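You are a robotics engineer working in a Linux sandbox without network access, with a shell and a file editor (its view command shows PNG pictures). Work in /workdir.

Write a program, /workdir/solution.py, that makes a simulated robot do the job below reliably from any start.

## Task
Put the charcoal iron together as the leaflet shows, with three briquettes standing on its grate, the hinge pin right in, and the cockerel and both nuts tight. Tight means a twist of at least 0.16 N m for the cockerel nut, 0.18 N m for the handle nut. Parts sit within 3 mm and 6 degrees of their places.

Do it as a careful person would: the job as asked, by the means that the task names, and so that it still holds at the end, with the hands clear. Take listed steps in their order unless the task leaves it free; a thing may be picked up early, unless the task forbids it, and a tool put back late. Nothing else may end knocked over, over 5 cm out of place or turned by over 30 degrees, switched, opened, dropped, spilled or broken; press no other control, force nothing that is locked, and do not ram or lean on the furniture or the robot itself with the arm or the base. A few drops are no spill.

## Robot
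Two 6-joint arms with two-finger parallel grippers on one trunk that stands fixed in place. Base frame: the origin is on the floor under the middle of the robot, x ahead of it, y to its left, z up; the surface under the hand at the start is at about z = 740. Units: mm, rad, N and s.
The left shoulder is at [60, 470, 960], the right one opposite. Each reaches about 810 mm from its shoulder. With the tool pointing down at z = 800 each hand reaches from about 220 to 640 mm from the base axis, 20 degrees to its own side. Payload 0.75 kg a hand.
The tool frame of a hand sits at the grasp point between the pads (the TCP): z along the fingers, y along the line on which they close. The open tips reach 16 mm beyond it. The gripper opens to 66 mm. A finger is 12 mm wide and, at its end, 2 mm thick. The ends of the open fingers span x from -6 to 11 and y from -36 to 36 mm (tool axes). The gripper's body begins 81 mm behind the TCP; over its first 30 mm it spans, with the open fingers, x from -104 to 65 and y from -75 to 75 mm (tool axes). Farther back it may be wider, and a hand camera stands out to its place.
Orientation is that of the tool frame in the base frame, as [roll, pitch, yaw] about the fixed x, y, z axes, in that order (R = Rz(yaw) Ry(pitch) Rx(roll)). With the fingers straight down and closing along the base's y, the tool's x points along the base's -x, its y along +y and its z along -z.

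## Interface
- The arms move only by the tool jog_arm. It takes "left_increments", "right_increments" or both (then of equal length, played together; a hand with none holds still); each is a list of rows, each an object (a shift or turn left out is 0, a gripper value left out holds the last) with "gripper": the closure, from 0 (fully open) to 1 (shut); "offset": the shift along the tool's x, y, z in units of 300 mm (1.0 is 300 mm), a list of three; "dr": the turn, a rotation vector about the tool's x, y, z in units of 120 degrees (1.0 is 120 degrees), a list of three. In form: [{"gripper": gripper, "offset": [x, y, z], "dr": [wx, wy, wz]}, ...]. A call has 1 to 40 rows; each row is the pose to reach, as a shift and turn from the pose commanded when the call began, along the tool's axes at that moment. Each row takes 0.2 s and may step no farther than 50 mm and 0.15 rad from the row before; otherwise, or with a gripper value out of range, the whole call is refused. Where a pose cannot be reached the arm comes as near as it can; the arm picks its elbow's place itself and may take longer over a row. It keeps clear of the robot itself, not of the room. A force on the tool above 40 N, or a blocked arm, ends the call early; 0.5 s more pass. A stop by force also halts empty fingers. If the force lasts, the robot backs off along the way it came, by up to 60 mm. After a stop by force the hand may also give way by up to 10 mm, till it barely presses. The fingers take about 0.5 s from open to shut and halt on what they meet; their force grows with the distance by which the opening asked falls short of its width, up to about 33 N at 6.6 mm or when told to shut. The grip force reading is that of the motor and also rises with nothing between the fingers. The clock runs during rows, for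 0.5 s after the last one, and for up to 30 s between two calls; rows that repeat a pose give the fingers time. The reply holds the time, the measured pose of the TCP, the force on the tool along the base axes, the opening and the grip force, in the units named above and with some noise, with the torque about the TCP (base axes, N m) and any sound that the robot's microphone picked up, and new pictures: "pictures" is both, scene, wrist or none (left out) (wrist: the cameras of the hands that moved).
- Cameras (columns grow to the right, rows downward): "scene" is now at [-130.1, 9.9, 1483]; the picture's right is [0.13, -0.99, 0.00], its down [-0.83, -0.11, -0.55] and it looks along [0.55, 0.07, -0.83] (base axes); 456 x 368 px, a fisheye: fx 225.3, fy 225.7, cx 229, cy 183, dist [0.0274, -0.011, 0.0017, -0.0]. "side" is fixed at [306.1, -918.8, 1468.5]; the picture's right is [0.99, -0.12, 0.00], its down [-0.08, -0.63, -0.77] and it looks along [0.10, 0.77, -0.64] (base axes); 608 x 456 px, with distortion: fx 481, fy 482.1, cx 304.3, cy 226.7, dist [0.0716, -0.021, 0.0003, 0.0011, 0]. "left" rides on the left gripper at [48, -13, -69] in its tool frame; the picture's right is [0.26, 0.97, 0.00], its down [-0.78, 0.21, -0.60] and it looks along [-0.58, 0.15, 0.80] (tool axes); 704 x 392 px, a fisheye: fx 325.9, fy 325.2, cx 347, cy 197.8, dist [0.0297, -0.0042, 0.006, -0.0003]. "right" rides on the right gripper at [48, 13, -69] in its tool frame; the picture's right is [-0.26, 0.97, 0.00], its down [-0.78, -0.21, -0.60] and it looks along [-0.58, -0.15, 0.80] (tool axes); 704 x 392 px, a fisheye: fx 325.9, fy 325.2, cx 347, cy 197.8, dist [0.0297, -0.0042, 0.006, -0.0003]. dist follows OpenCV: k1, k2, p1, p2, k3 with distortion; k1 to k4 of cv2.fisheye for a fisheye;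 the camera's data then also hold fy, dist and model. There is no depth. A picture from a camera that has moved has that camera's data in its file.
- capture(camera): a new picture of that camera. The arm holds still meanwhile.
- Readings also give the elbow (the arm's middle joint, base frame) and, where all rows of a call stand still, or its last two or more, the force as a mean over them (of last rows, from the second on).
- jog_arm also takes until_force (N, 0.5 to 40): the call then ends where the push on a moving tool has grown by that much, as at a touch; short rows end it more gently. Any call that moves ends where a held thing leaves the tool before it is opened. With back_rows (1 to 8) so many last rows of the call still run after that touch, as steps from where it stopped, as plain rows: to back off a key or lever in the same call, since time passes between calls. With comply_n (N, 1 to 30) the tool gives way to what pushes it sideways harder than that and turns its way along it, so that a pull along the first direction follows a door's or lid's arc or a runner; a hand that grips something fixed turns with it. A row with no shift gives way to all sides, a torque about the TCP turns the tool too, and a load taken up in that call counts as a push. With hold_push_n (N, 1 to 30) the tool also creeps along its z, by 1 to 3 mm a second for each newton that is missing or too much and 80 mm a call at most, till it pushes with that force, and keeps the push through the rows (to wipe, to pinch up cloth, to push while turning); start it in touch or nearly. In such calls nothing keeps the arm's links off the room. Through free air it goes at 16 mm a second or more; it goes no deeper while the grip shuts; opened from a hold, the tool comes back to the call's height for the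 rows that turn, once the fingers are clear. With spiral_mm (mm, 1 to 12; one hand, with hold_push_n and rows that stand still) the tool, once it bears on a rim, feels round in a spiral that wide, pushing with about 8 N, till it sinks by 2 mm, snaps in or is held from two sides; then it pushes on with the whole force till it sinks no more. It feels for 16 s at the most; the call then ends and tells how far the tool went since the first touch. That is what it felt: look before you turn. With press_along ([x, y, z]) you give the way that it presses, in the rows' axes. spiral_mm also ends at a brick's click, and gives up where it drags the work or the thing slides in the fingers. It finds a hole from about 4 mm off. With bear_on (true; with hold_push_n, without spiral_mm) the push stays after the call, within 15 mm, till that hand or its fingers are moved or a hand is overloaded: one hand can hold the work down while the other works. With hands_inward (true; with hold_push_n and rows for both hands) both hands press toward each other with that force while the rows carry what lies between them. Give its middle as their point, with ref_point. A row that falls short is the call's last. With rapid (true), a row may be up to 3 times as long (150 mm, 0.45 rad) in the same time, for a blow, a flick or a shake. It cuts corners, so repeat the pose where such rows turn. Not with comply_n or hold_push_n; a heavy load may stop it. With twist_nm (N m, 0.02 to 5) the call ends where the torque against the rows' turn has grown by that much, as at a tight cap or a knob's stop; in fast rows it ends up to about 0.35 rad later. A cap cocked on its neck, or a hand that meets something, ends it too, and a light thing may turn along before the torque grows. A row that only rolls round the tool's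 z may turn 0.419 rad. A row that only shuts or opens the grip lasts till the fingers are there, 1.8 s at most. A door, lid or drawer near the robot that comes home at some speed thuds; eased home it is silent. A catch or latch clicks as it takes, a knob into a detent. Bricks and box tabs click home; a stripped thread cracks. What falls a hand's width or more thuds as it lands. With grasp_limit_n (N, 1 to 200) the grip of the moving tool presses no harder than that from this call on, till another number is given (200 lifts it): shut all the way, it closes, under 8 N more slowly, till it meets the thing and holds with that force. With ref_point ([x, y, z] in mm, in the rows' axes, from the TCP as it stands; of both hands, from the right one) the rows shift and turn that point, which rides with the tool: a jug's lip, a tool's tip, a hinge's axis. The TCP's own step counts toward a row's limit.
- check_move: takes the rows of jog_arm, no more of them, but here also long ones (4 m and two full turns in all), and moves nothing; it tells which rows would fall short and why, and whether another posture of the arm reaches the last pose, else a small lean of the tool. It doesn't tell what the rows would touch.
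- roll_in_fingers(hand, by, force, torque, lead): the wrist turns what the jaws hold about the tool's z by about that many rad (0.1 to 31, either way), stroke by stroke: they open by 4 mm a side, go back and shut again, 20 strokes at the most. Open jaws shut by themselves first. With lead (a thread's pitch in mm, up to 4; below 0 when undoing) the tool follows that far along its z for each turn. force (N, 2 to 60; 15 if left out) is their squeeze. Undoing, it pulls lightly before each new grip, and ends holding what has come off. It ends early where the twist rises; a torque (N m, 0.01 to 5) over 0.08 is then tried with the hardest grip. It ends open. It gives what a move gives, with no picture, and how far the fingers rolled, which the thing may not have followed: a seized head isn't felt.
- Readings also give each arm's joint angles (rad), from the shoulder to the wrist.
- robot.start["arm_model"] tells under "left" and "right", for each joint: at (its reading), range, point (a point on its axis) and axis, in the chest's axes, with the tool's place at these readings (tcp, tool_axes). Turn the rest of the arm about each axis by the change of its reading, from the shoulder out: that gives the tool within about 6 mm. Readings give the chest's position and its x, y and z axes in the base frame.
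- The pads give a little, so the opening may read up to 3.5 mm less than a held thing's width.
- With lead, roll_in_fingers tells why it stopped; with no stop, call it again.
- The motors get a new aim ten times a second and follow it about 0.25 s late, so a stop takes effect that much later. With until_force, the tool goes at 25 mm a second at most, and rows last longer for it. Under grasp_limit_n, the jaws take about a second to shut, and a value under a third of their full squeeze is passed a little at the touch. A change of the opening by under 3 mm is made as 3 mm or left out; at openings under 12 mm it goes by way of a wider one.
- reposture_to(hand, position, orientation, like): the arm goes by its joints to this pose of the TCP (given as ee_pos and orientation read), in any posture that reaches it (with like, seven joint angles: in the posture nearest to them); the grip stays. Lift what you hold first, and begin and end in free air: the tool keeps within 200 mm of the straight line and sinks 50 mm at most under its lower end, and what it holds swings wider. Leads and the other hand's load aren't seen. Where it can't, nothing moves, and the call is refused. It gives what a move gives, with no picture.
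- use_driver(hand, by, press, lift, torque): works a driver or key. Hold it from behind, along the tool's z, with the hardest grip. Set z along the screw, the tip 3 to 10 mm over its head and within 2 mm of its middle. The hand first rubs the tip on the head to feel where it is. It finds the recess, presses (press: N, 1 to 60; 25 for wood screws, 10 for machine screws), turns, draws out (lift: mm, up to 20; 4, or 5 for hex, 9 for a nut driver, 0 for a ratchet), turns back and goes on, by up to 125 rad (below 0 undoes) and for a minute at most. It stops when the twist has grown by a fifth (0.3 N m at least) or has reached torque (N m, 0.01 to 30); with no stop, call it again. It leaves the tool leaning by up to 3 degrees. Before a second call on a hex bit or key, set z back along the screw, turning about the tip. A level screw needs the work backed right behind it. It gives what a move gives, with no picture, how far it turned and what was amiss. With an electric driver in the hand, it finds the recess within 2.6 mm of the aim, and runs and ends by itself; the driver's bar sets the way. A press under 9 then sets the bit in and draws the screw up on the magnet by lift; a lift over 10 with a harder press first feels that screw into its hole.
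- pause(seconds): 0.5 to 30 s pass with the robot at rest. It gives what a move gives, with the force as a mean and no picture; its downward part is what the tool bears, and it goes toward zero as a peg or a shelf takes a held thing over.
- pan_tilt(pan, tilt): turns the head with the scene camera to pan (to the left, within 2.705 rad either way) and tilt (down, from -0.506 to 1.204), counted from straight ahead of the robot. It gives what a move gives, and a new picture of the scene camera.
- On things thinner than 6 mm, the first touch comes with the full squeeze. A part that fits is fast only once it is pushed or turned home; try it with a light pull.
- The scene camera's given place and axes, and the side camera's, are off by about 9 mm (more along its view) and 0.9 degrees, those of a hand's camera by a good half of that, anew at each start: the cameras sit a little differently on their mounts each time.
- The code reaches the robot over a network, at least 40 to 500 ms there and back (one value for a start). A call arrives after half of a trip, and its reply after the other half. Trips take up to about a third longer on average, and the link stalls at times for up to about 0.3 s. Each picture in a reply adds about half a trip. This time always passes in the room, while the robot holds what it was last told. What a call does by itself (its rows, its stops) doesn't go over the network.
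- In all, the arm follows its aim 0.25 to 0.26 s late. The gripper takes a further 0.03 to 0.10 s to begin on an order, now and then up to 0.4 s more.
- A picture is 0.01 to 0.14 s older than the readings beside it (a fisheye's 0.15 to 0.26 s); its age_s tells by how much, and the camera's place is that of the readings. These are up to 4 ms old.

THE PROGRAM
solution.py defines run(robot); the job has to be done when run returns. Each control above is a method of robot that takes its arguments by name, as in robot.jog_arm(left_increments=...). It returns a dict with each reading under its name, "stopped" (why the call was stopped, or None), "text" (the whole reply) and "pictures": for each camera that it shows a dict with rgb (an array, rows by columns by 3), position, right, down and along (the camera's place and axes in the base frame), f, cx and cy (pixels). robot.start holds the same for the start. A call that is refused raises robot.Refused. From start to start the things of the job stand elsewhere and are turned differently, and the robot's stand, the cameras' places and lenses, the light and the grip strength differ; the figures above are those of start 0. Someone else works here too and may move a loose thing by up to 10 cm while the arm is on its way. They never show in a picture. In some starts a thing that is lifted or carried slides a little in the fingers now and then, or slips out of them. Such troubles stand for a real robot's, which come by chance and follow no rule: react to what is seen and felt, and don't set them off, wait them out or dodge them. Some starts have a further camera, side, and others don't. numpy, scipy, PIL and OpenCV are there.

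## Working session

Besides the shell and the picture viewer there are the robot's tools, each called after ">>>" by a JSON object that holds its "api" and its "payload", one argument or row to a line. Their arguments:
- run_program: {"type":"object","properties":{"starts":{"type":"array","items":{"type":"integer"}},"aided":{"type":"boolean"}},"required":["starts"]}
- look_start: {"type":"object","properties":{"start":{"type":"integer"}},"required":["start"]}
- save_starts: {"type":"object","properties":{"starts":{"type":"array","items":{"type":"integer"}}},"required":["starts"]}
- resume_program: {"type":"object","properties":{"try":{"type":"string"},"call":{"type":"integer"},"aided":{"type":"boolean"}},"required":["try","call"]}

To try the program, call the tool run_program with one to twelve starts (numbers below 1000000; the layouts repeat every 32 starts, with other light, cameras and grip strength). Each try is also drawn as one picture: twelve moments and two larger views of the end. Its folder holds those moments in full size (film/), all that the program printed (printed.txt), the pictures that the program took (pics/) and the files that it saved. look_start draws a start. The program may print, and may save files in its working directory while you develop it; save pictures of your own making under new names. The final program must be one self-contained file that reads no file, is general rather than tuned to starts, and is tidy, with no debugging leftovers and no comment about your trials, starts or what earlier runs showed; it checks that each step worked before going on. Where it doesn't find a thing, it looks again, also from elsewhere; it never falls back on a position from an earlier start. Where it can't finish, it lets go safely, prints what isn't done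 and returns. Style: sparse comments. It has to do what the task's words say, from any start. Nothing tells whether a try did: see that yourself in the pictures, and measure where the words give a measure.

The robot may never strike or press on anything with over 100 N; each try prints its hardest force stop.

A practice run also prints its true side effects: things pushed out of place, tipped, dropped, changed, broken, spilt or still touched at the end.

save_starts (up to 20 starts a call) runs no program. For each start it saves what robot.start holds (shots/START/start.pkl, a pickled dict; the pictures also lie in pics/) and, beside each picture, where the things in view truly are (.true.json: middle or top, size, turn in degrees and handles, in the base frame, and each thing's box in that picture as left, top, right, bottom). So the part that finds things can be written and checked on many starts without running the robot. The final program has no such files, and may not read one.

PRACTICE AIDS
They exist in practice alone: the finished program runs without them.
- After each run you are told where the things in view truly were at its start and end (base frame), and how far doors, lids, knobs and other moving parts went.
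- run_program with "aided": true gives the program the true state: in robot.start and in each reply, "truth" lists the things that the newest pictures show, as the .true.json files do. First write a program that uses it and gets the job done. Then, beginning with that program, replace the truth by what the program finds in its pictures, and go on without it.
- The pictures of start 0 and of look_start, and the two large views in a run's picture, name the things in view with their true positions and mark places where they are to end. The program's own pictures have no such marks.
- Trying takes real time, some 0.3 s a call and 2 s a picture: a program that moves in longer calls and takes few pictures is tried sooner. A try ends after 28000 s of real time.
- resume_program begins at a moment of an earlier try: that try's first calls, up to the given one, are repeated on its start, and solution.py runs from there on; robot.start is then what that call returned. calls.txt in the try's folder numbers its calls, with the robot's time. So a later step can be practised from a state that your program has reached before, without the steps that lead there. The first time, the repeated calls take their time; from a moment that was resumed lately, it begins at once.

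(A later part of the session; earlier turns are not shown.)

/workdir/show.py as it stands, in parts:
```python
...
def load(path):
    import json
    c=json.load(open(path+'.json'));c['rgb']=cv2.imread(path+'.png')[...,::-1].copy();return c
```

```bash
cd /workdir && cat models.py && cat par.json && cat kin.py
```

```text
IRON,STEEL,BRASS,RED,WOOD=range(5)
import json,os
PAR={}
OUT=dict(x1=25,x2=60,x3=102,x4=135,x5=165,x6=195,w0=43.7,w1=50,w2=53.7,w3=53.5,w4=47.5,w5=36.3,w6=19,w7=1.5)
PAR['body']=dict(OUT,sole=4,H=74,lx=21.5,ly0=35,ly1=42.5,lz0=61.5,lz1=92,hx=-13,hz=83,hr=4,deck=168,wall=4,sx=190,sz=95,sr=3,n0=22,np=20.5,nw=5.5,
   rx=6,ry0=16,ry1=25,rz0=4,rz1=12,rz2=42,ar=10,az=32)
PAR['lid']=dict(OUT,t=3.7,bx0=-21.4,bx1=0,by=33,bz=16,s0=30,s1=140,sr=3,sz=103,kx0=65,kx1=107,ky=8,kz=17,hx=190,hr=4.3,px=-13,pz=7.5,pr=3.7)
PAR['grate']=dict(x1=20,x2=54,x3=99,x4=128,w0=38,w1=44,w2=48,w3=47.5,w4=41.5,w5=29,z0=6,z1=9.5,t0=52,t1=102,tt=1.8,ty=13,ry0=21,ry1=24,rz=14,rx0=4,rx1=156,sy=18)
PAR['shutter']=dict(w=21,h=46,t=2,c=2.5,ky=9,k0=35,k1=45,kt=12)
PAR['sleeve']=dict(r=8,ri=3.5,h=38)
PAR['nut']=dict(r=12.7,r0=8,r1=11,z0=4,z1=13,ri=3,h=15)
PAR['pin']=dict(r=3,R=8,R0=6,h=16,L=104,tip=6,rt=1)
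PAR['shield']=dict(a=74,b=27,c=20,hx=55,hr=3.8)
PAR['handle']=dict(a=72,b=12,e=41,hx=55,hr=3.8,r0=9,r1=11.5)
PAR['briq']=dict(r=19,h=44,ri=4.5)
PAR['board']=dict(a=80,b=125,h=8,bx0=17,bx1=76,by0=10,by1=31,bz=24,px=-55,p0=-100,p1=-50,p2=0,p3=50,p4=100,pr=2.3,pz=16,vx0=67,vx1=78,vy=-72,vw=8,vz=17)
_px=[(196,367),(192,342),(144,316),(122,270),(122,215),(111,207),(112,185),(81,181),(106,165),(97,143),(125,130),(155,134),(160,190),(175,225),(214,250),(244,230),(252,175),(288,140),(322,152),(335,190),(315,180),(335,228),(315,225),(322,272),(250,335),(247,365)][::-1]
PAR['cock']=dict(t=3.5,r0=12.5,r1=12,r2=9.8,r3=6.5,z1=4.5,z2=9.5,z3=14,ri=3,**{f'{c}{i:02d}':v for i,(a,b) in enumerate(_px) for c,v in (('x',(a-221)/6.2),('y',14+(367-b)/6.0))})
PAR['stand']=dict(a=50,b=35,h=6,px=30,pw=4,py0=27.5,py1=35,pz=19)
def cock(p):
    o=np.array([[p[f'x{i:02d}'],p[f'y{i:02d}']] for i in range(len(_px))]);t=p['t']
    P=[prism(o,-t,t,BRASS,solid=False)]+[prism(o[i],-t,t,BRASS,drawn=False) for i in ([0,1,24,25],[1,2,11,22,23,24],[2,3,5,7,8,9,10,11],[11,12,13,21,22],[13,14,15,16,17,19,21])]
    return Shape([q.moved(turn(X,90)) for q in P]+[lathe([(p['r0'],0),(p['r1'],p['z1']),(p['r2'],p['z2']),(p['r3'],p['z3'])],BRASS),mark(circle(p['ri']),0,BRASS).moved(turn(X,180))])
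def stand(p):
    return Shape([box((-p['a'],p['a']),(-p['b'],p['b']),(0,p['h']),WOOD)]+[box((s*p['px']-p['pw'],s*p['px']+p['pw']),(u*p['py0'],u*p['py1']),(p['h'],p['pz']),WOOD) for s in(-1,1) for u in(-1,1)])
PAR['finger']=dict(y0=1.2,sl=.058,t=2,so=.33,xr=6,xl=-5,x1=21.5,z1=-45,x2=26,z2=-50,x3=29.5,z3=-55,x4=30.5,z4=-60,x5=29,z5=-66,xk=-19,cx=0,cz=-4,ex=10.5,ez=-47.7,gx=-8,yb=23)
def finger_pieces(p,s,gap):
    o=np.array([(p['xr'],16)]+[(p[f'x{i}'],p[f'z{i}']) for i in range(1,6)]+[(24,-81),(-26,-81),(p['xk'],-45),(p['xl'],16)])
    yi=lambda z:gap/2+p['y0']+p['sl']*(16-z)
    yo=lambda z:np.where(z>p['z1']+.01,gap/2+p['y0']+p['t'],gap/2+p['yb']+p['so']*(p['z1']-z))+np.where(z==-45,0,0)
    def mk(o,**k):
        rings=[np.c_[o[:,0],s*y(o[:,1]),o[:,1]] for y in(yi,yo)]
        return Piece(rings[::s],IRON,**k)
    v=np.array([(p['ex'],p['ez']),(p['cx'],p['cz']),(p['gx'],p['ez'])])
    m=mark(v,0,IRON,closed=False);m.edges[:,:2]=np.stack([m.edges[:,:2,0],s*yi(m.edges[:,:2,1]),m.edges[:,:2,1]],-1);m.edges[:,2:]=-s*Y
    o[-2,1]=p['z1']
    return [mk(o,solid=False,drawn=lambda m:m[:,2]>-64),mk(o[[0,1,8,9]],drawn=False),mk(o[1:9],drawn=False),m]
def fingers(p,gap): return Shape(finger_pieces(p,1,gap)+finger_pieces(p,-1,gap))
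def knots(p): return [0]+[p[f'x{i}'] for i in range(1,7)]+[220],[p[f'w{i}'] for i in range(8)]
def halfw(p,x): return np.interp(x,*knots(p))
def mirrored(x,w): return np.r_[np.c_[x,-np.array(w)],np.c_[x,w][::-1]]
SIDE=turn(X,90)
def body(p):
    H=p['H'];x,w=knots(p);top=lambda m:m[:,2]>H-1
    xd=[p['deck']]+x[6:]
    P=[prism(mirrored(x,w),p['sole'],H-5,IRON,drawn=lambda m:m[:,2]<H-12),prism(mirrored(x,w),0,p['sole'],STEEL,drawn=False),
       prism(mirrored(xd,halfw(p,xd)),H-5,H,IRON,drawn=top),
       box((0,p['wall']),(-p['w0'],p['w0']),(H-5,H),IRON,drawn=top),
       lathe([(p['sr'],H),(p['sr'],p['sz'])],STEEL,12,p['sx']),
       box((-p['rx'],0),(-p['ry0'],p['ry0']),(p['rz0'],p['rz1']),IRON),
       mark(circle(p['ar'],16,p['az']),0,IRON).moved(turn(Y,-90))]
    n=p['n0']+p['np']*np.arange(7)
    for s in(-1,1):
        P.append(box((-p['lx'],0),(s*p['ly0'],s*p['ly1']),(p['lz0'],p['lz1']),IRON))
        P.append(box((-p['rx'],0),(s*p['ry0'],s*p['ry1']),(p['rz0'],p['rz2']),IRON))
        for y in(-p['ly0'],p['ly1']): P.append(mark(circle(p['hr'],12,p['hx'],s*p['hz']),y,IRON).moved(turn(X,90*s)))
        for a,b in zip(np.r_[p['wall'],n+p['nw']],np.r_[n-p['nw'],p['deck']]):
            u,v=halfw(p,[a,b]);t=p['wall']
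            P.append(prism([(a,s*(u-t)),(b,s*(v-t)),(b,s*v),(a,s*u)][::s],H-5,H,IRON,drawn=top))
    return Shape(P)
def lid(p):
    t=p['t']
    return Shape([prism(mirrored(*knots(p)),0,t,IRON),box((p['bx0'],p['bx1']),(-p['by'],p['by']),(0,p['bz']),IRON),
      box((p['kx0'],p['kx1']),(-p['ky'],p['ky']),(t,p['kz']),IRON),mark(circle(p['hr'],12,p['hx']),t,IRON)]+
      [lathe([(p['sr'],t),(p['sr'],p['sz'])],STEEL,12,p[k]) for k in('s0','s1')]+
      [mark(circle(p['pr'],12,p['px'],s*p['pz']),p['by'],IRON).moved(turn(X,90*s)) for s in(-1,1)])
def grate(p):
    x=[0]+[p[f'x{i}'] for i in range(1,5)]+[160];w=[p[f'w{i}'] for i in range(6)]
    return Shape([prism(mirrored(x,w),p['z0'],p['z1'],IRON)]+
      [box((p[k]-p['tt'],p[k]+p['tt']),(-p['ty'],p['ty']),(p['z1'],56),IRON) for k in('t0','t1')]+
      [box((p['rx0'],p['rx1']),(s*p['ry0'],s*p['ry1']),(p['z1'],p['rz']),IRON) for s in(-1,1)])
def shutter(p):
    w,h,c=p['w'],p['h'],p['c']
    return Shape([prism([(0,-w+c),(c,-w),(h,-w),(h,w),(c,w),(0,w-c)],0,p['t'],BRASS),box((p['k0'],p['k1']),(-p['ky'],p['ky']),(p['t'],p['kt']),BRASS)])
def sleeve(p):
    return Shape([lathe([(p['r'],0),(p['r'],p['h'])],STEEL),mark(circle(p['ri']),p['h'],STEEL),mark(circle(p['ri']),0,STEEL).moved(turn(X,180))])
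def nut(p):
    return Shape([lathe([(p['r0'],0),(p['r0'],p['z0'])],BRASS),lathe([(p['r'],p['z0']),(p['r'],p['z1']),(p['r1'],p['h'])],BRASS),mark(circle(p['ri']),p['h'],BRASS)])
def pin(p):
    return Shape([lathe([(p['R0'],0),(p['R'],2),(p['R'],p['h'])],BRASS),lathe([(p['r'],p['h']),(p['r'],p['L']-p['tip']),(p['rt'],p['L'])],STEEL,12)])
def shield(p):
    a,b,c=p['a'],p['b'],p['c'];t=np.linspace(0,np.pi/2,6)
    q=np.c_[a-c+c*np.cos(t),b-c+c*np.sin(t)];h=np.r_[q,q[::-1]*[-1,1]]
    return Shape([prism(np.r_[h,-h],0,2,BRASS)]+[mark(circle(p['hr'],12,s*p['hx']),2,BRASS) for s in(-1,1)])
def handle(p):
    a,b,e=p['a'],p['b'],p['e'];r0,r1=p['r0'],p['r1']
    return Shape([box((s*e,s*a),(-b,b),(0,2*b),RED) for s in(-1,1)]+[mark(circle(p['hr'],12,s*p['hx']),2*b,RED) for s in(-1,1)]+
      [lathe([(r0+(r1-r0)*(1-u*u),u*e) for u in np.linspace(-1,1,7)],RED).moved(shift(z=b)@turn(Y,90))])
def briq(p):
    return Shape([lathe([(p['r'],0),(p['r'],p['h'])],IRON,6).moved(turn(Z,30)),mark(circle(p['ri'],12),p['h'],IRON)])
def board(p):
    return Shape([box((-p['a'],p['a']),(-p['b'],p['b']),(0,p['h']),WOOD),box((p['bx0'],p['bx1']),(p['by0'],p['by1']),(p['h'],p['bz']),WOOD),
      box((p['vx0'],p['vx1']),(p['vy']-p['vw'],p['vy']+p['vw']),(p['h'],p['vz']),WOOD)]+[lathe([(p['pr'],p['h']),(p['pr'],p['pz'])],WOOD,8,p['px'],p[f'p{i}']) for i in range(5)])
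if os.path.exists('/workdir/par.json'):
    for k,v in json.load(open('/workdir/par.json')).items():
        if k in PAR: PAR[k].update({a:b for a,b in v.items() if a in PAR[k]})
{"lid": {"x1": 24.80904603334257, "x2": 63.74378752116086, "x3": 104.17826736812357, "x4": 134.65238440858332, "x5": 164.69921652559952, "x6": 195.27479061473608, "w0": 43.80186651279256, "w1": 49.7511563880288, "w2": 53.71136170672966, "w3": 52.79445523361068, "w4": 47.73638469827714, "w5": 36.711070895218725, "w6": 19.290838005083504, "w7": 1.3075760461459824, "t": 2.5755060775332703, "bx0": -21.02085487512459, "bx1": 0.13709955231111978, "by": 32.839494530795776, "bz": 15.452234984099567, "s0": 30, "s1": 140, "sr": 2.7678633154165904, "sz": 102.22804631514336, "kx0": 65.78985356086721, "kx1": 107.67972172172064, "ky": 7.654983768727993, "kz": 16.465330830187536, "hx": 189.363578183851, "hr": 4.437279424209887, "px": -13.144367976638618, "pz": 7.840961446380685, "pr": 3.5104617556157556}, "body": {"x1": 24.80904603334257, "x2": 63.74378752116086, "x3": 104.17826736812357, "x4": 134.65238440858332, "x5": 164.69921652559952, "x6": 195.27479061473608, "w0": 43.80186651279256, "w1": 49.7511563880288, "w2": 53.71136170672966, "w3": 52.79445523361068, "w4": 47.73638469827714, "w5": 36.711070895218725, "w6": 19.290838005083504, "w7": 1.3075760461459824, "sole": 7.7947255588304, "H": 78.24093464510787, "lx": 21.62873346841104, "ly0": 34.16204417876219, "ly1": 41.70085246463009, "lz0": 64.95693208018992, "lz1": 95.0, "hx": -12.915644110445138, "hz": 86.689861281733, "hr": 3.6437680929958955, "deck": 166.6659994080833, "wall": 4.047973148333243, "sx": 188.78927354253983, "sz": 92.44474603093022, "sr": 2.7626592850686404, "n0": 21.033812238318703, "np": 20.95956275689556, "nw": 6.028559417617265, "rx": 7.213327647435249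, "ry0": 16.98093284158554, "ry1": 25.988169770301006, "rz0": 9.534884143360024, "rz1": 16.516306396990263, "rz2": 46.36993142286414, "ar": 11.029259457254154, "az": 34.48759689836894}, "grate": {"x1": 19.066861476672084, "x2": 58.38335997055501, "x3": 99.01514364371447, "x4": 129.68362455464782, "w0": 38.984937032468636, "w1": 44.12450182142361, "w2": 48.190323858550734, "w3": 47.282313330328066, "w4": 42.05131116776306, "w5": 29.55377841761147, "z0": 5.909370261004481, "z1": 9.484753131862615, "t0": 53.36372185730946, "t1": 101.67865382783097, "tt": 1.7734951285717424, "ty": 12.610167123083052, "ry0": 22.126323743482633, "ry1": 23.837309632768374, "rz": 13.326565618599133, "rx0": 4.60542827599124, "rx1": 155.42636409979008, "sy": 18.0}, "shutter": {"w": 20.76471769261932, "h": 46, "t": 2.7832371876212045, "c": 2.64627999958933, "ky": 8.779783084740908, "k0": 34.31138539752248, "k1": 45.61987683015944, "kt": 12.558943905032338}, "pin": {"r": 2.438666602894356, "R": 7.945623316206438, "R0": 5.946853127072366, "h": 16.05879014118497, "L": 104, "tip": 4.855710777232583, "rt": 1.1896168858055416}, "shield": {"a": 74, "b": 27.00276752650282, "c": 18.25927684159022, "hx": 55.22000579507576, "hr": 3.5908872701490666}, "handle": {"a": 72, "b": 11.50213162332371, "e": 39.53355030001956, "hx": 55.76305721890486, "hr": 4.3712627133066135, "r0": 9.387112246836889, "r1": 11.613628756773426}, "nut": {"r": 12.7, "r0": 7.729124112580385, "r1": 11.733706179620182, "z0": 5.8160984779943705, "z1": 13.419752520467625, "ri": 2.9979182894817, "h": 14.7606523375449}, "sleeve": {"r": 8.104280689176528, "ri": 3.439337122727604, "h": 38}, "cock": {"t": 3.4615178198476917, "r0": 12.5, "r1": 12.52505309609752, "r2": 10.834938183296975, "r3": 6.8082660730167435, "z1": 4.408522388441867, "z2": 9.46053116628703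, "z3": 14.856709101312285, "ri": 3.999353689423193, "x00": 3.2326507354505116, "y00": 14.753653449373909, "x01": 4.3785843873763355, "y01": 20.35254601120346, "x02": 16.19182213350583, "y02": 29.631791824018897, "x03": 14.595371604988063, "y03": 37.19198142074405, "x04": 18.89006906436989, "y04": 36.17509695241143, "x05": 14.925382041428497, "y05": 44.93715713125104, "x06": 19.55629457962512, "y06": 42.97923466851526, "x07": 17.242476173779615, "y07": 49.029886813596704, "x08": 11.081317833400572, "y08": 51.20347130909929, "x09": 5.604750266728006, "y09": 45.54421492456221, "x10": 3.630707016819064, "y10": 36.66137358176294, "x11": -1.3659964173918608, "y11": 33.639723880903475, "x12": -6.992120043793109, "y12": 37.486314012180664, "x13": -9.123431366750829, "y13": 44.10737084535772, "x14": -9.95556441162272, "y14": 52.9468903790997, "x15": -15.180505678013498, "y15": 53.820967077785205, "x16": -19.142851033247048, "y16": 51.785289848350324, "x17": -18.44891723387129, "y17": 48.02532316155298, "x18": -22.425717041439263, "y18": 45.562544846897026, "x19": -17.684879581527852, "y19": 44.119166822594906, "x20": -17.5651794587116, "y20": 40.94227443302769, "x21": -15.735806424930445, "y21": 39.08871641472839, "x22": -15.791390685852383, "y22": 30.508946352893968, "x23": -12.337284134030506, "y23": 23.3094357804536, "x24": -5.687150580661753, "y24": 18.927387419530405, "x25": -4.7096246019450865, "y25": 13.861859509091461}, "board": {"a": 79.97527938912953, "b": 125, "h": 8, "bx0": 15.463485995536184, "bx1": 73.46353258497047, "by0": 10.242476993343903, "by1": 30.212019064797992, "bz": 23.702440691038724, "px": -54.917084457068334, "p0": -100.3617237349546, "p1": -50.18352017748316, "p2": -0.0994543700279844, "p3": 50.29870586630308, "p4": 100.50270946450821, "pr": 2.721260914210788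, "pz": 17.320198291610144, "vx0": 65.76766011090923, "vx1": 76.62731055443997, "vy": -70.13324612111225, "vw": 8.954239991919122, "vz": 16.134437561467717}, "finger": {"y0": -0.03313302252898927, "sl": 0.09076876227136084, "t": 1.907966992491407, "so": 0.31961409313179556, "xr": 8.376428533543642, "xl": -1.4647052833483492, "x1": 19.71318775447668, "z1": -39.45352630931645, "x2": 26.75361870783871, "z2": -46.72393265583783, "x3": 28.836418008723914, "z3": -52.850870979291244, "x4": 28.409004591602255, "z4": -59.586446089756095, "x5": 26.823697334907227, "z5": -65.44635456578472, "xk": -20.56475288324306, "cx": 2.4040204685325093, "cz": -1.9307055371686797, "ex": 11.486568637212313, "ez": -45.940701802010096, "gx": -12.773052148484124, "yb": 25.253130876209028}}import numpy as np
from scipy.spatial.transform import Rotation as Rot
def rv(v): return Rot.from_rotvec(v).as_matrix()
def lg(R): return Rot.from_matrix(R).as_rotvec()
def Rx(a): c,s=np.cos(a),np.sin(a); return np.array([[1,0,0],[0,c,-s],[0,s,c]])
def Ry(a): c,s=np.cos(a),np.sin(a); return np.array([[c,0,s],[0,1,0],[-s,0,c]])
def Rz(a): c,s=np.cos(a),np.sin(a); return np.array([[c,-s,0],[s,c,0],[0,0,1]])
def tool(yaw,lean=0,roll=0):
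    return Rz(np.radians(yaw))@Ry(-np.radians(lean))@Rx(np.radians(roll))@np.diag([-1.,1,-1])
RT=np.array([[0,0,1.],[0,1,0],[-1,0,0]])
LO=np.array([-3.054,-1.815,.035,-3.054,-1.8326,-3.054]);HI=np.array([3.054,1.2217,3.1067,3.054,2.199,3.054])
L1=np.hypot(300,59.55);A1=np.arctan2(59.55,300);L2=300.;L3=199.8
def sgn(h): return 1 if h=='right' else -1
def fk(h,q,frames=False):
    s=sgn(h);p0=np.array([60,-470.*s,960]);R0=Rz(s*q[0])
    p1=p0+R0@Ry(q[1]+A1)@[0,0,L1];R2=R0@Ry(q[1]+q[2]-np.pi/2)
    p2=p1+R2[:,0]*L2;R3=R2@Rx(s*q[3]);R4=R3@Ry(q[4]);p=p2+R4[:,0]*L3
    R=R4@Rx(s*q[5])@RT
    if frames: return p,R,np.array([p0,p0,p1,p2,p2,p2]),np.array([[0,0,s],R0[:,1],R0[:,1],s*R2[:,0],R3[:,1],s*R4[:,0]])
    return p,R
def jac(h,q):
    p,R,P,A=fk(h,q,True);return np.vstack([np.cross(A,p-P).T,A.T])
def ik(h,p,R,flip=False):
    s=sgn(h);w=np.asarray(p)-R[:,2]*L3-[60,-470*s,960]
    az=np.arctan2(w[1],w[0]);r=np.hypot(w[0],w[1]);d=np.hypot(r,w[2])
    if d>=L1+L2-.5 or d<20: return None
    up=np.arctan2(r,w[2])-np.arccos((L1*L1+d*d-L2*L2)/(2*L1*d))
    pitch=np.arctan2(L1*np.cos(up)-w[2],r-L1*np.sin(up))
    M=(Rz(az)@Ry(pitch)).T@R@RT.T
    k=-1 if flip else 1
    q4=k*np.arccos(np.clip(M[0,0],-1,1));q3=np.arctan2(k*M[1,0],-k*M[2,0]);q5=np.arctan2(k*M[0,1],k*M[0,2])
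    return np.array([s*az,up-A1,pitch+np.pi/2-up+A1,s*q3,q4,s*q5])
def margin(q): return -1 if q is None else min((q-LO).min(),(HI-q).min())
```

```bash
cd /workdir && cat dev.py ex0.py show.py plot.py; cat solution.py | sed -n 100,145p; cat t3.py
```

```text
import pickle,json,glob,time
from show import pics,load,gam
from plot import plot,grid
for f in ['src/a_geom.py','src/b_shape.py','models.py','src/d_view.py']: exec(open('/workdir/'+f).read())
np.set_printoptions(linewidth=200,suppress=True,precision=2)
TR=pickle.load(open('truth0.pkl','rb'))
def fmask(cs):
    m=np.max([c['rgb'].mean(2) for c in cs],0)<105
    m=cv2.morphologyEx(np.uint8(m),cv2.MORPH_OPEN,np.ones((3,3)))
    return cv2.dilate(m,np.ones((9,9)))>0
def draw(v,items,z=2,crop=True,text='',g=.6,pad=15):
    im=cv2.resize(gam(v.rgb,g)[...,::-1],None,fx=z,fy=z,interpolation=cv2.INTER_CUBIC);al=[]
    for sh,T in items:
        e=v.edges_of(sh,T,pitch=3);uv=v.project(carry(T,e.P));al.append(uv)
        for (a,b),r in zip((uv+.5)*z-.5,e.rim): cv2.circle(im,(int(a*16),int(b*16)),12,(0,0,255) if r else (0,255,0),-1,16,4)
    al=np.concatenate(al)
    if crop and len(al):
        a=np.maximum(al.min(0)-pad,0)*z;b=(al.max(0)+pad)*z;im=im[int(a[1]):int(b[1]),int(a[0]):int(b[0])]
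    im=im[::-1,::-1].copy();cv2.putText(im,text,(3,12),0,.45,(255,0,0));return im
def pack(ims,path='v/a.png',W=1900):
    rows=[[]];w=0
    for i in ims:
        if w+i.shape[1]>W and rows[-1]: rows.append([]);w=0
        rows[-1].append(i);w+=i.shape[1]
    R=[np.hstack([cv2.copyMakeBorder(i,0,max(j.shape[0] for j in r)-i.shape[0],0,0,0) for i in r]) for r in rows]
    W=max(r.shape[1] for r in R)
    cv2.imwrite(path,np.vstack([cv2.copyMakeBorder(r,0,0,0,W-r.shape[1],0) for r in R]))
def tpose(s,name,off):
    t=[t for t in TR[s] if t['name']==name][0]
    return frame(t['centre'][:2]+[740])@turn(Z,t['yaw'])@shift(off)
def locate(v,sh,Tw,reach=45,yaws=(0,),mm=12,deg=5):
    c=[]
    C=shift(*sh.centre)
    for y in yaws: c+=v.scan(sh,inv(v.pose)@Tw@C@turn(Z,y)@inv(C),reach)
    c.sort(key=lambda x:-x[0]);A=adjoint(C);cov=A@spread(mm,deg)@A.T
    f=[v.fit(sh,T,cov,reaches=(12,10,8,7,5,3.5,2.5,2,1.5,1.5)) for _,T in c[:3]]
    return max(f,key=lambda f:f.score) if f else None
def dataset():
    D={}
    for k,cs in {'3a':[c for t,h,c,l in pics('006_start3') if h=='left' and t.startswith(('ch','ir'))],
      '8':[c for t,h,c,l in pics('006_start8') if h=='left' and t.startswith(('ch','ir'))],
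      '3b':[c for t,h,c,l in pics('007_start3') if h=='left' and t.startswith('fi')],
      '3r':[c for t,h,c,l in pics('007_start3') if h=='right' and not t.startswith(('st','gr'))],
      '7r':[load(f[:-4]) for f in sorted(glob.glob('runs/008_start7/pics/0[0-7]*_right.png'))[1:]]}.items():
        m=fmask(cs);D[k]=[View(c) for c in cs]
        tint=np.median([v.tint for v in D[k]],0);D[k]=[View(c,tint) for c in cs]
        for v in D[k]: v.free[m]=0
    return D
def shapefit(fn,key,obs,fixed=(),iters=6,sig=3.,reach=None,mm=8,deg=4,quiet=False,minscore=.3,noeval=False):
    # obs: list of [view,T]
    p=PAR[key];names=[k for k in p if k not in fixed];p0=dict(p)
    for it in range(iters):
        sh=fn(p);dE=np.array([(fn(dict(p,**{k:p[k]+.01})).edges[:,:2]-sh.edges[:,:2])/.01 for k in names])
        A=adjoint(shift(*sh.centre));cov=A@spread(mm,deg)@A.T
        H=np.eye(len(names))/sig**2;g=-H@np.array([p[k]-p0[k] for k in names]);sc=[]
        rc=reach or max(1.8,6-it*1.2)
        for o in obs:
            f=o[0].fit(sh,o[1],cov,reaches=(rc*1.5,rc*1.2,rc,rc),pitch=3);sc.append(f.score)
            if not f.count or f.score<minscore*(it>1): continue
            o[1]=f.T;e=f.e
            Jp=np.einsum('knj,nj->nk',dE[:,e.edge,0]*(1-e.t)[:,None]+dE[:,e.edge,1]*e.t[:,None],f.G)
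            J=np.c_[f.G,np.cross(e.P,f.G)];w=f.w[:,None]
            S=np.linalg.inv(J.T@(J*w)+np.linalg.inv(cov)*.1);B=Jp.T@(J*w)
            H+=Jp.T@(Jp*w)-B@S@B.T;g+=Jp.T@(f.w*f.r)-B@S@(J.T@(f.w*f.r))
        x=np.linalg.solve(H,g)
        for k,d in zip(names,x): p[k]=float(p[k]+d)
    sd=np.sqrt(np.diag(np.linalg.inv(H)))
    if not quiet:
        print(key,' '.join(f'{k}={p[k]:.2f}'+(f'({s:.1f})' if s>.3 else '') for k,s in zip(names,sd)));print('  scores',np.array(sc))
    allp=json.load(open('par.json')) if os.path.exists('par.json') else {}
    allp[key]=p;json.dump(allp,open('par.json','w'))
def rectify(obs,O,U,V,ur,vr,s=4,agg='median',g=.55,gridstep=10,sh=None):
    u,w=np.meshgrid(np.arange(ur[0],ur[1],1/s),np.arange(vr[1],vr[0],-1/s))
    P=np.array(O)+u[...,None]*U+w[...,None]*V;S=[]
    for v,T in obs:
        uv=v.project(carry(T,P));im=pick(np.float32(v.rgb),uv);im[~v.shows(uv,1)]=np.nan;S.append(im)
    import warnings;warnings.simplefilter('ignore')
    im=np.nan_to_num(np.nanmedian(S,0));lo,hi=np.percentile(im[im>0]**g,[1,99]) if agg!='dark' else (15**g,95**g)
    im=np.uint8(np.clip((im**g-lo)/(hi-lo),0,1)*255)[...,::-1].copy()
    for a in np.arange(np.ceil(ur[0]/gridstep)*gridstep,ur[1],gridstep):
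        x=int((a-ur[0])*s);cv2.putText(im,'%d'%a,(x-8,im.shape[0]-3),0,.35,(0,0,255))
        for b in np.arange(np.ceil(vr[0]/gridstep)*gridstep,vr[1],gridstep):
            y=int((vr[1]-b)*s);cv2.circle(im,(x,y),1,(0,0,255),-1);cv2.putText(im,'%d'%b,(1,y+4),0,.35,(0,0,255))
    return im
def loadob(D):
    return {k:[[D[x[1]][x[2]],x[0],x[1],x[2]] for x in o] for k,o in pickle.load(open('ob.pkl','rb')).items()}
def saveob(OB): pickle.dump({k:[x[1:] for x in o] for k,o in OB.items()},open('ob.pkl','wb'))
def init(D,OB,key,fn,lst,yaws=(0,),thr=.33,reach=45):
    sh=fn(PAR[key]);o=[]
    for k,idx,Tw in lst:
        for i in idx:
            f=locate(D[k][i],sh,Tw,yaws=yaws,reach=reach)
            if f and f.score>thr:o.append([D[k][i],f.T,k,i])
    OB[key]=o;print(key,' '.join(f'{x[2]}:{x[3]}' for x in o))
MT={'right':frame([47.8,12.7,-69],Rotation.from_matrix(np.array([[-.256,.967,0],[-.775,-.205,-.598],[-.578,-.153,.802]]).T).as_matrix()),
'left':frame([47.8,-12.7,-69],Rotation.from_matrix(np.array([[.256,.967,0],[-.775,.205,-.598],[-.578,.153,.802]]).T).as_matrix())}
def mountfit(v,h,gap=66):
    sh=fingers(PAR['finger'],gap);A=adjoint(MT[h]);best=None;T=inv(MT[h]);cov=A@spread((3,3,5.5),.3)@A.T
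    for d in itertools.product((0,-4,4),(0,-4,4),(-4,4)):
        f=v.fit(sh,shift(*d)@T,cov,prior=T,reaches=(16,12,9,6,4,3),pitch=14)
        if best is None or f.score>best.score: best=f
        if best.score>.7: break
    return v.fit(sh,best.T,cov,prior=T,reaches=(3,2,2,2))
import pickle, time
CAM={'right':(np.array([47.8,12.7,-69.]),np.array([[-.256,.967,0],[-.775,-.205,-.598],[-.578,-.153,.802]])),
     'left':(np.array([47.8,-12.7,-69.]),np.array([[.256,.967,0],[-.775,.205,-.598],[-.578,.153,.802]]))}
class B:
    def __init__(s,robot):
        s.r=robot;s.st=dict(robot.start);s.log=[];s.cmd={h:s.pose(h) for h in('left','right')};s.quiet=False
        s.log.append(dict(robot.start,tag='start',cmd=dict(s.cmd)))
    def pose(s,h): return np.array(s.st[h+'_ee_pos']),Rot.from_euler('xyz',s.st[h+'_orientation']).as_matrix()
    def take(s,r,tag=''):
        s.st.update(r); s.log.append(dict(s.st,tag=tag,cmd=dict(s.cmd)))
        for x in r['text'].split('\n'):
            if not x.startswith(('left_','right_','chest','head','time','taken','left joints','right joints')): print('   !!',x)
        return r
    def rows(s,h,poses,g=None,tag='',**kw):
        p0,R0=s.cmd[h]
        rows=[dict(offset=list(R0.T@(p-p0)/300),dr=list(lg(R0.T@R)/np.radians(120))) for p,R in poses]
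        if g is not None:
            for r in rows:r['gripper']=g
        s.cmd[h]=p,R=poses[-1]
        r=s.take(s.r.jog_arm(**{h+'_increments':rows},**kw),tag)
        if 'out of reach' in r['text'] or r['stopped']: s.sync(h)
        q,Q=s.pose(h)
        if not s.quiet: print(tag,h,'t',r['time'],'at',q,'err',(q-p).round(1),np.degrees(lg(Q@R.T)).round(1),'F',r[h+'_wrist_force'],'gap',r[h+'_finger_gap'],r['stopped'])
        return r
    def go(s,h,p,R=None,g=None,step=40,tag='',hold=0,**kw):
        p0,R0=s.cmd[h]; R=R0 if R is None else R; p=np.array(p,float)
        w=lg(R0.T@R)
        n=int(max(1,np.ceil(np.linalg.norm(p-p0)/step),np.ceil(np.linalg.norm(w)/.14)))
        return s.rows(h,[(p0+(p-p0)*k/n,R0@rv(w*k/n)) for k in range(1,n+1)]+[(p,R)]*hold,g,tag,**kw)
    def goq(s,h,q,g=None,tag='',hold=2,**kw):
        q0=ik(h,*s.cmd[h]);n=1
        while True:
            P=[fk(h,q0+(q-q0)*k/n) for k in range(n+1)]
            if all(np.linalg.norm(a[0]-b[0])<45 and np.linalg.norm(lg(a[1].T@b[1]))<.14 for a,b in zip(P,P[1:])):break
            n+=1
        P=P[1:]+[P[-1]]*hold
        for i in range(0,len(P),18): r=s.rows(h,P[i:i+18],g,tag,**kw)
        return r
    def sync(s,h):
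        s.take(s.r.pause(seconds=1));p,R=s.pose(h)
        q=ik(h,p,R);q=np.clip(q,LO+.03,HI-.03) if q is not None else np.array(s.st[h+'_joint angles'])[[0,1,3,4,5,6]]
        p,R=fk(h,q)
        r=s.take(s.r.reposture_to(hand=h,position=list(p),orientation=list(Rot.from_matrix(R).as_euler('xyz')),like=s.st[h+'_joint angles']),'sync')
        s.cmd[h]=p,R;print('sync',r['time'],(s.pose(h)[0]-p).round(1))
    def cap(s,c,tag=''):
        return s.take(s.r.capture(camera=c),tag)
    def view(s,h,t,az,el,dist,zmin=0,tag='',ahead=12):
        # camera at azimuth az / elevation el from the target
        t=np.array(t,float);d=np.array([np.cos(np.radians(el))*np.cos(np.radians(az)),np.cos(np.radians(el))*np.sin(np.radians(az)),np.sin(np.radians(el))])
        c=t+d*dist;cp,cR=CAM[h];u=cR[2]*np.cos(np.radians(ahead))-cR[1]*np.sin(np.radians(ahead))
        R0=Rot.align_vectors([-d],[u])[0].as_matrix();best=None
        for a in np.radians(np.arange(0,360,10)):
            R=rv(d*a)@R0;p=c-R@cp;q=ik(h,p,R)
            pts=p+np.array([[0,36,16],[0,-36,16],[-104,75,-81],[-104,-75,-81],[65,75,-81],[65,-75,-81]])@R.T
            if margin(q)<.08 or pts[:2,2].min()<zmin or pts[2:,2].min()<zmin+30 or q[4]<.2: continue
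            sc=R[2,2]+.05*abs(q[5])+.1*abs(q[3])
            if best is None or sc<best[0]:best=sc,q,p,R
        if best is None: return
        q0=ik(h,*s.cmd[h]);p,R=s.cmd[h]
        low=min(fk(h,q0+(best[1]-q0)*k/10)[0][2] for k in range(11))
        if np.linalg.norm(best[2]-p)>60 or low<zmin:
            for pp,RR in((p,R),best[2:]):
                for back in (0,30,60,100):
                    q=ik(h,pp+[0,0,max(0,910-pp[2])]-RR[:,2]*[back,back,0],RR)
                    if margin(q)>.02: s.goq(h,q,hold=0);break
        s.goq(h,best[1],tag=tag,hold=3);s.cap(h,tag)
    def save(s): pickle.dump(s.log,open('log.pkl','wb'))
def things(robot,n): return [np.array(t['centre']) for t in robot.start['truth'] if t['name']==n]
import pickle,cv2,numpy as np,sys
from plot import grid
def pics(run,pre=''):
    L=pickle.load(open(f'runs/{run}/log.pkl','rb'))
    return [(l['tag'],h,c,l) for l in L if l['tag'].startswith(pre) for h,c in l['pictures'].items()]
def gam(im,g=.6): return (255*(im/255.)**g).astype(np.uint8)
if __name__=='__main__':
    P=pics(sys.argv[1],sys.argv[2]);ims=[]
    for i,(t,h,c,l) in enumerate(P):
        im=gam(c['rgb'][::-1,::-1,::-1]).copy();cv2.putText(im,f'{i} {t}',(5,15),0,.5,(0,0,255));ims.append(im)
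    grid(ims,3 if len(ims)>4 else 2,'v/a.png')
def load(path):
    import json
    c=json.load(open(path+'.json'));c['rgb']=cv2.imread(path+'.png')[...,::-1].copy();return c
import numpy as np,cv2
COL=[(200,0,0),(0,0,220),(0,150,0),(0,150,200),(200,0,200),(120,120,0),(0,0,0)]
def plot(series,title='',w=420,h=300,dots=True):
    im=np.full((h,w,3),255,np.uint8)
    X=np.concatenate([np.asarray(s[0],float) for s in series]);Y=np.concatenate([np.asarray(s[1],float) for s in series])
    x0,x1,y0,y1=X.min(),X.max()+1e-9,Y.min(),Y.max()+1e-9
    f=lambda x,y:(int(45+(x-x0)/(x1-x0)*(w-55)),int(h-20-(y-y0)/(y1-y0)*(h-40)))
    for t in np.linspace(0,1,5):
        x=x0+t*(x1-x0);y=y0+t*(y1-y0)
        cv2.line(im,f(x,y0),f(x,y1),(225,)*3);cv2.line(im,f(x0,y),f(x1,y),(225,)*3)
        cv2.putText(im,'%.3g'%x,(f(x,y0)[0]-15,h-5),0,.38,(0,0,0));cv2.putText(im,'%.3g'%y,(2,f(x0,y)[1]),0,.38,(0,0,0))
    for i,s in enumerate(series):
        P=[f(a,b) for a,b in zip(s[0],s[1])]
        if len(s)<3:
            for a,b in zip(P,P[1:]): cv2.line(im,a,b,COL[i%7],1,16)
        if dots:
            for a in P: cv2.circle(im,a,2,COL[i%7],-1)
    cv2.putText(im,title,(50,13),0,.45,(0,0,0));return im
def grid(ims,n,path=None):
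    H=max(i.shape[0] for i in ims);W=max(i.shape[1] for i in ims)
    ims=[cv2.copyMakeBorder(i,0,H-i.shape[0],0,W-i.shape[1],0) for i in ims]
    while len(ims)%n: ims.append(np.zeros_like(ims[0]))
    g=np.vstack([np.hstack(ims[i:i+n]) for i in range(0,len(ims),n)])
    if path: cv2.imwrite(path,g)
    return g
    def save(s): pickle.dump(s.log,open('log.pkl','wb'))
def things(robot,n): return [np.array(t['centre']) for t in robot.start['truth'] if t['name']==n]
def run(robot):
    b=B(robot);b.quiet=True;rng=np.random.default_rng(0)
    try:
        pin=things(robot,'hinge pin');pin=pin[0] if pin else np.array([430,-330,756])
        lid=things(robot,'iron lid')[0];grate=things(robot,'fire grate')[0]
        tg={'right':np.array([pin[0]-35,pin[1]+70,748]),'left':(lid+grate)/2*[1,1,0]+[0,0,755]}
        def pose(h,yaw,lean,ly,dist):
            R=Rz(np.radians(ly))@Ry(-np.radians(lean))@Rz(np.radians(yaw-ly))@np.diag([-1.,1,-1])
            cp,cR=CAM[h];u=cR[2]*np.cos(.25)-cR[1]*np.sin(.25)
            p=tg[h]-R@u*dist-R@cp;q=ik(h,p,R)
            pts=p+np.array([[0,36,16],[0,-36,16],[-104,75,-81],[-104,-75,-81],[65,75,-81],[65,-75,-81]])@R.T
            if margin(q)<.15 or pts[:,2].min()<(820 if h=='right' else 875) or q[4]<.3 or p[0]<230 or p[0]>600: return None
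            return q
        for h in('right','left'):
            s=sgn(h);az=np.degrees(np.arctan2(tg[h][1]+470*s,tg[h][0]-60));Q=[]
            while len(Q)<22:
                q=pose(h,az+rng.uniform(-160,160),rng.uniform(0,35),az+rng.uniform(-120,120),rng.uniform(170,270))
                if q is not None:Q.append(q)
            Q.sort(key=lambda q:q[5])
            for q in Q:
                b.goq(h,q,tag='far',hold=4);b.rows(h,[b.cmd[h]],tag='k',pictures='wrist')
            q0=pose(h,az,0,az,200 if h=='right' else 270)
            b.goq(h,q0,hold=3)
            for j in range(6):
                for sg in(1,-1):
                    d=np.eye(6)[j]*sg*np.radians(3)
                    b.rows(h,[fk(h,q0+d*t) for t in(.5,1,1,1,.66,.33,0,0,0,0,0)],tag=f'j{j}{sg}',pictures='wrist')
            b.goq(h,ik(h,[300,-330*s,1000],tool(30*s,0)),hold=0)
        t=[t for t in robot.start['truth'] if t['name']=='charcoal iron body'][0]
        h='left' if t['centre'][1]>0 else 'right';s=sgn(h);b.quiet=False
        c=np.array(t['centre']);u=Rz(np.radians(t['yaw']))
        r=b.cap('scene');t=[t for t in r['truth'] if t['name']=='charcoal iron body'][0];c=np.array(t['centre']);u=Rz(np.radians(t['yaw']));print(t)
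        best=None
        for side in(1,-1):
            for fl in(0,180):
                for lean in(0,10,20):
                    p=c+u@[-5,side*51,0];p[2]=740+78-10;R=tool(t['yaw']+fl,lean);q=ik(h,p,R);q2=ik(h,p+[0,0,70],R)
                    if min(margin(q),margin(q2))>.1 and (best is None or lean<best[0]): best=lean,p,R,q2
        lean,p,R,q2=best
        b.goq(h,ik(h,p+[0,0,130]-R[:,2]*[40,40,0]-[20,0,0],R),g=.4);b.goq(h,q2,hold=3);b.cap(h)
        b.go(h,p,step=10,hold=3,tag='down');b.rows(h,[b.cmd[h]]*4,g=1,tag='shut',pictures='both')
        for dz in(10,20,35,50,35,20,10,0): b.go(h,p+[0,0,dz],step=5,hold=4,tag=f'lift{dz}',pictures='both' if dz in(20,50) else 'none');print([(t['centre'],t['yaw'],t['tilt']) for t in b.st['truth'] if t['name']=='charcoal iron body'],b.st[h+'_ft_torque'])
        b.rows(h,[b.cmd[h]]*3,g=.4);b.go(h,p+[0,0,70])
    finally: b.save()
exec(open('dev.py').read())
import kin,sys
from scipy.optimize import least_squares
K=pickle.load(open('kin.pkl','rb'))
def FK(h,q): p,R=kin.fk(h,q);return frame(p,R)
def tau(h,q):
    p,R,P,A=kin.fk(h,q,True)
    pts=[(0.79,(P[1]*.32+P[2]*.68),2),(.32,P[2]+(P[3]-P[2])*.35,3),(.41,P[2]+(P[3]-P[2])*.84,4),(.115,P[3]+R[:,2]*47,5),(.7,p+R@[-5,0,-95],6)]
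    return np.array([sum(m*9.81e-3*np.cross(c-P[j],-Z)@A[j] for m,c,n in pts if j<n) for j in range(6)])
for (s,h),d in K.items():
    rec=[r for r in d['rec'] if r['fits']];names=list(d['items'])
    print('==',s,h,'read vs fk',np.abs([untwist(inv(FK(h,r['q']))@r['Tr']) for r in rec]).mean(0)*[1,1,1,57,57,57])
    ta=np.array([tau(h,r['q']) for r in rec])
    L={(i,k):np.linalg.cholesky(np.linalg.inv(np.linalg.inv(f[1]+np.eye(6)*1e-4)+spread(.1,.03))).T for i,r in enumerate(rec) for k,f in r['fits'].items()}
    WT={};EE={}
    def model(x,i):
        q=rec[i]['q'];dq=(x[:6]+x[6:12]*ta[i]+x[12:18]*np.tanh(ta[i]/.02)+x[24+6*len(names)+6*i:][:6])*DEG
        return rec[i]['Tr']@inv(FK(h,q))@FK(h,q+dq)
    def res(x,sg=.3):
        out=[x[:6]/3,x[6:12]/[.01,1,1,3,3,3],x[12:18]/.7,x[18:21]/1,x[21:24]/.4,x[24+6*len(names):]/sg]
        W={}
        for j,k in enumerate(names):
            u=x[24+6*j:30+6*j];W[k]=d['items'][k]@twist(u*[1,1,1,DEG,DEG,DEG]);out.append(u/[3,3,.3,.1,.1,2])
        for i,r in enumerate(rec):
            C=model(x,i)@d['M']@twist(x[18:24]*[1,1,1,DEG,DEG,DEG])
            for k,f in r['fits'].items():
                e=L[i,k]@untwist(inv(f[0])@inv(C)@W[k]);out.append(e*WT.get((i,k),1));EE[i,k]=e@e
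        return np.concatenate(out)
    x=np.zeros(24+6*len(names)+6*len(rec))
    for it in range(7):
        res(x)
        if it>2: WT.update({k:1/np.sqrt(1+e/30) for k,e in EE.items()})
        r0=res(x) ;n0=24+6*len(names)
        if it==0:
            import scipy.sparse as sp
        J=np.zeros((len(r0),len(x)))
        for j in range(n0): y=x.copy();y[j]+=1e-4;J[:,j]=(res(y)-r0)/1e-4
        own=np.r_[[-1]*24,np.repeat(np.arange(len(rec)),6),[-1]*(6*len(names)),np.concatenate([[i]*(6*len(r['fits'])) for i,r in enumerate(rec)])]
        for j in range(6):
            y=x.copy();y[n0+j::6]+=1e-4;dr=(res(y)-r0)/1e-4
            for i in range(len(rec)): J[own==i,n0+6*i+j]=dr[own==i]
        x-=np.linalg.solve(J.T@J,J.T@r0)
    sd=np.sqrt(np.diag(np.linalg.inv(J.T@J)))
    for n,a in(('off',0),('flex',6),('play',12),('mount',18)): print(n,x[a:a+6],sd[a:a+6])
    print('parts',x[24:n0],'chi',r0@r0/len(r0))
    N=x[n0:].reshape(-1,6);k=np.array([r['tag']=='k' for r in rec]);print('noise sd',N[k].std(0))
    E=np.array([kin.jac(h,r['q'])[:3]@n*DEG for r,n in zip(rec,N)]);print('tcp res sd',E[k].std(0),'small',E[~k].std(0))
    for r,n in zip(rec,N):
        if r['tag']!='k' and s==11: print(r['tag'],n-N[~k].mean(0),(r['q']-kin.ik(h,*r['cmd']))/DEG)
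    print('total err',np.array([untwist(inv(r['Tr'])@model(x,i))*[1,1,1,57,57,57] for i,r in enumerate(rec)])[-1],'tau',ta[-1])
```

View /workdir/start0/pics/000_scene.png

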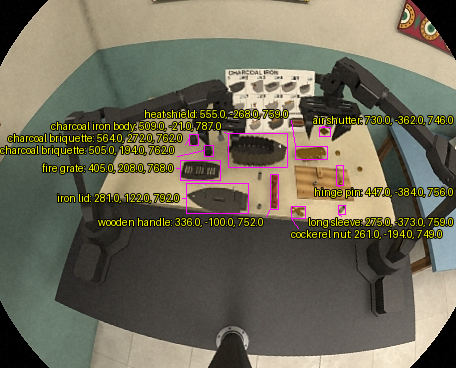

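View /workdir/start0/pics/000_side.png

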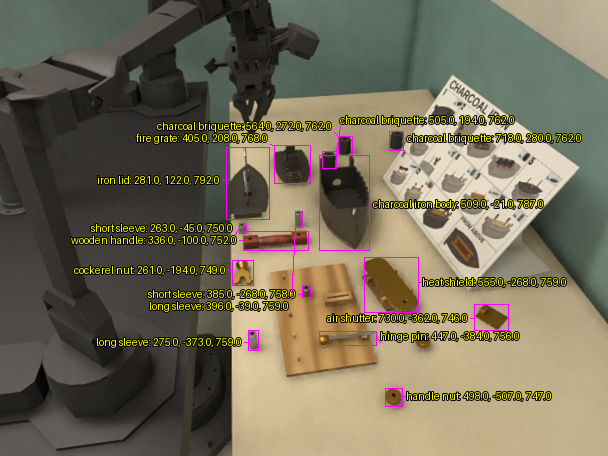

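```bash
cd /workdir && python3 -c "
import pickle,numpy as np,collections
TR=pickle.load(open('truth0.pkl','rb'))
print(TR[0][0])
D=collections.defaultdict(list)
for s in range(32):
    for t in TR[s]: D[t['name']].append((s,t))
for k,v in D.items():
    c=np.array([t['centre'] for s,t in v]);print(k,len(v),c.min(0),c.max(0),collections.Counter((round(t['centre'][2]),round(t.get('tilt',0))) for s,t in v).most_common(9))
print([(s,[round(x) for x in t['centre'][:2]],round(t['yaw'])) for s,t in D['charcoal iron body']])
"
```

```text
{'name': 'charcoal iron body', 'centre': [509.0, -21.0, 787.0], 'size': [242.0, 108.0, 95.0], 'yaw': -89.0, 'tilt': 0, 'foot_top_z': [740.0, 835.0], 'box': [319, 155, 369, 250]}
charcoal iron body 32 [390. -93. 787.] [615. 232. 787.] [((787, 0), 32)]
air shutter 32 [ 248. -526.  746.] [730.  75. 754.] [((746, 90), 28), ((754, 90), 1), ((751, 79), 1), ((751, 90), 1), ((752, 78), 1)]
fire grate 32 [405. 186. 768.] [556. 464. 768.] [((768, 0), 32)]
charcoal briquette 96 [438.  20. 762.] [748. 575. 762.] [((762, 0), 96)]
iron lid 32 [273. 122. 792.] [390. 467. 792.] [((792, 0), 32)]
hinge pin 32 [ 338. -470.  756.] [ 484. -255.  756.] [((756, 90), 32)]
heat shield 32 [ 486. -437.  759.] [ 680. -140.  759.] [((759, 0), 32)]
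wooden handle 32 [ 279. -149.  752.] [619. 203. 752.] [((752, 0), 32)]
short sleeve 64 [ 263. -552.  747.] [654. 104. 758.] [((750, 0), 51), ((758, 0), 12), ((747, 90), 1)]
long sleeve 64 [ 262. -550.  747.] [786.  74. 767.] [((759, 0), 47), ((767, 0), 13), ((747, 90), 4)]
cockerel nut 32 [ 261. -629.  749.] [ 450. -134.  758.] [((749, 100), 18), ((757, 100), 4), ((752, 90), 3), ((753, 110), 3), ((752, 94), 2), ((755, 105), 1), ((758, 97), 1)]
handle nut 32 [ 296. -568.  747.] [ 683. -347.  747.] [((747, 0), 32)]
[(0, [509, -21], -89), (1, [499, 74], 87), (2, [581, 37], -94), (3, [507, 108], -100), (4, [534, -17], -96), (5, [527, 16], -166), (6, [539, 22], -136), (7, [482, 10], 83), (8, [390, 232], -172), (9, [566, 26], -89), (10, [529, -73], 89), (11, [455, 166], -87), (12, [523, 26], 62), (13, [549, -13], -178), (14, [533, 98], -178), (15, [482, 94], 139), (16, [476, -55], 22), (17, [513, -46], -15), (18, [465, -89], 143), (19, [494, -24], 92), (20, [571, 57], -28), (21, [487, -93], 6), (22, [525, -66], -91), (23, [534, -69], 37), (24, [516, -4], -92), (25, [456, -38], -92), (26, [565, 8], 178), (27, [615, 78], -90), (28, [571, -1], 72), (29, [548, 19], 76), (30, [569, 59], 104), (31, [519, 27], -166)]
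```

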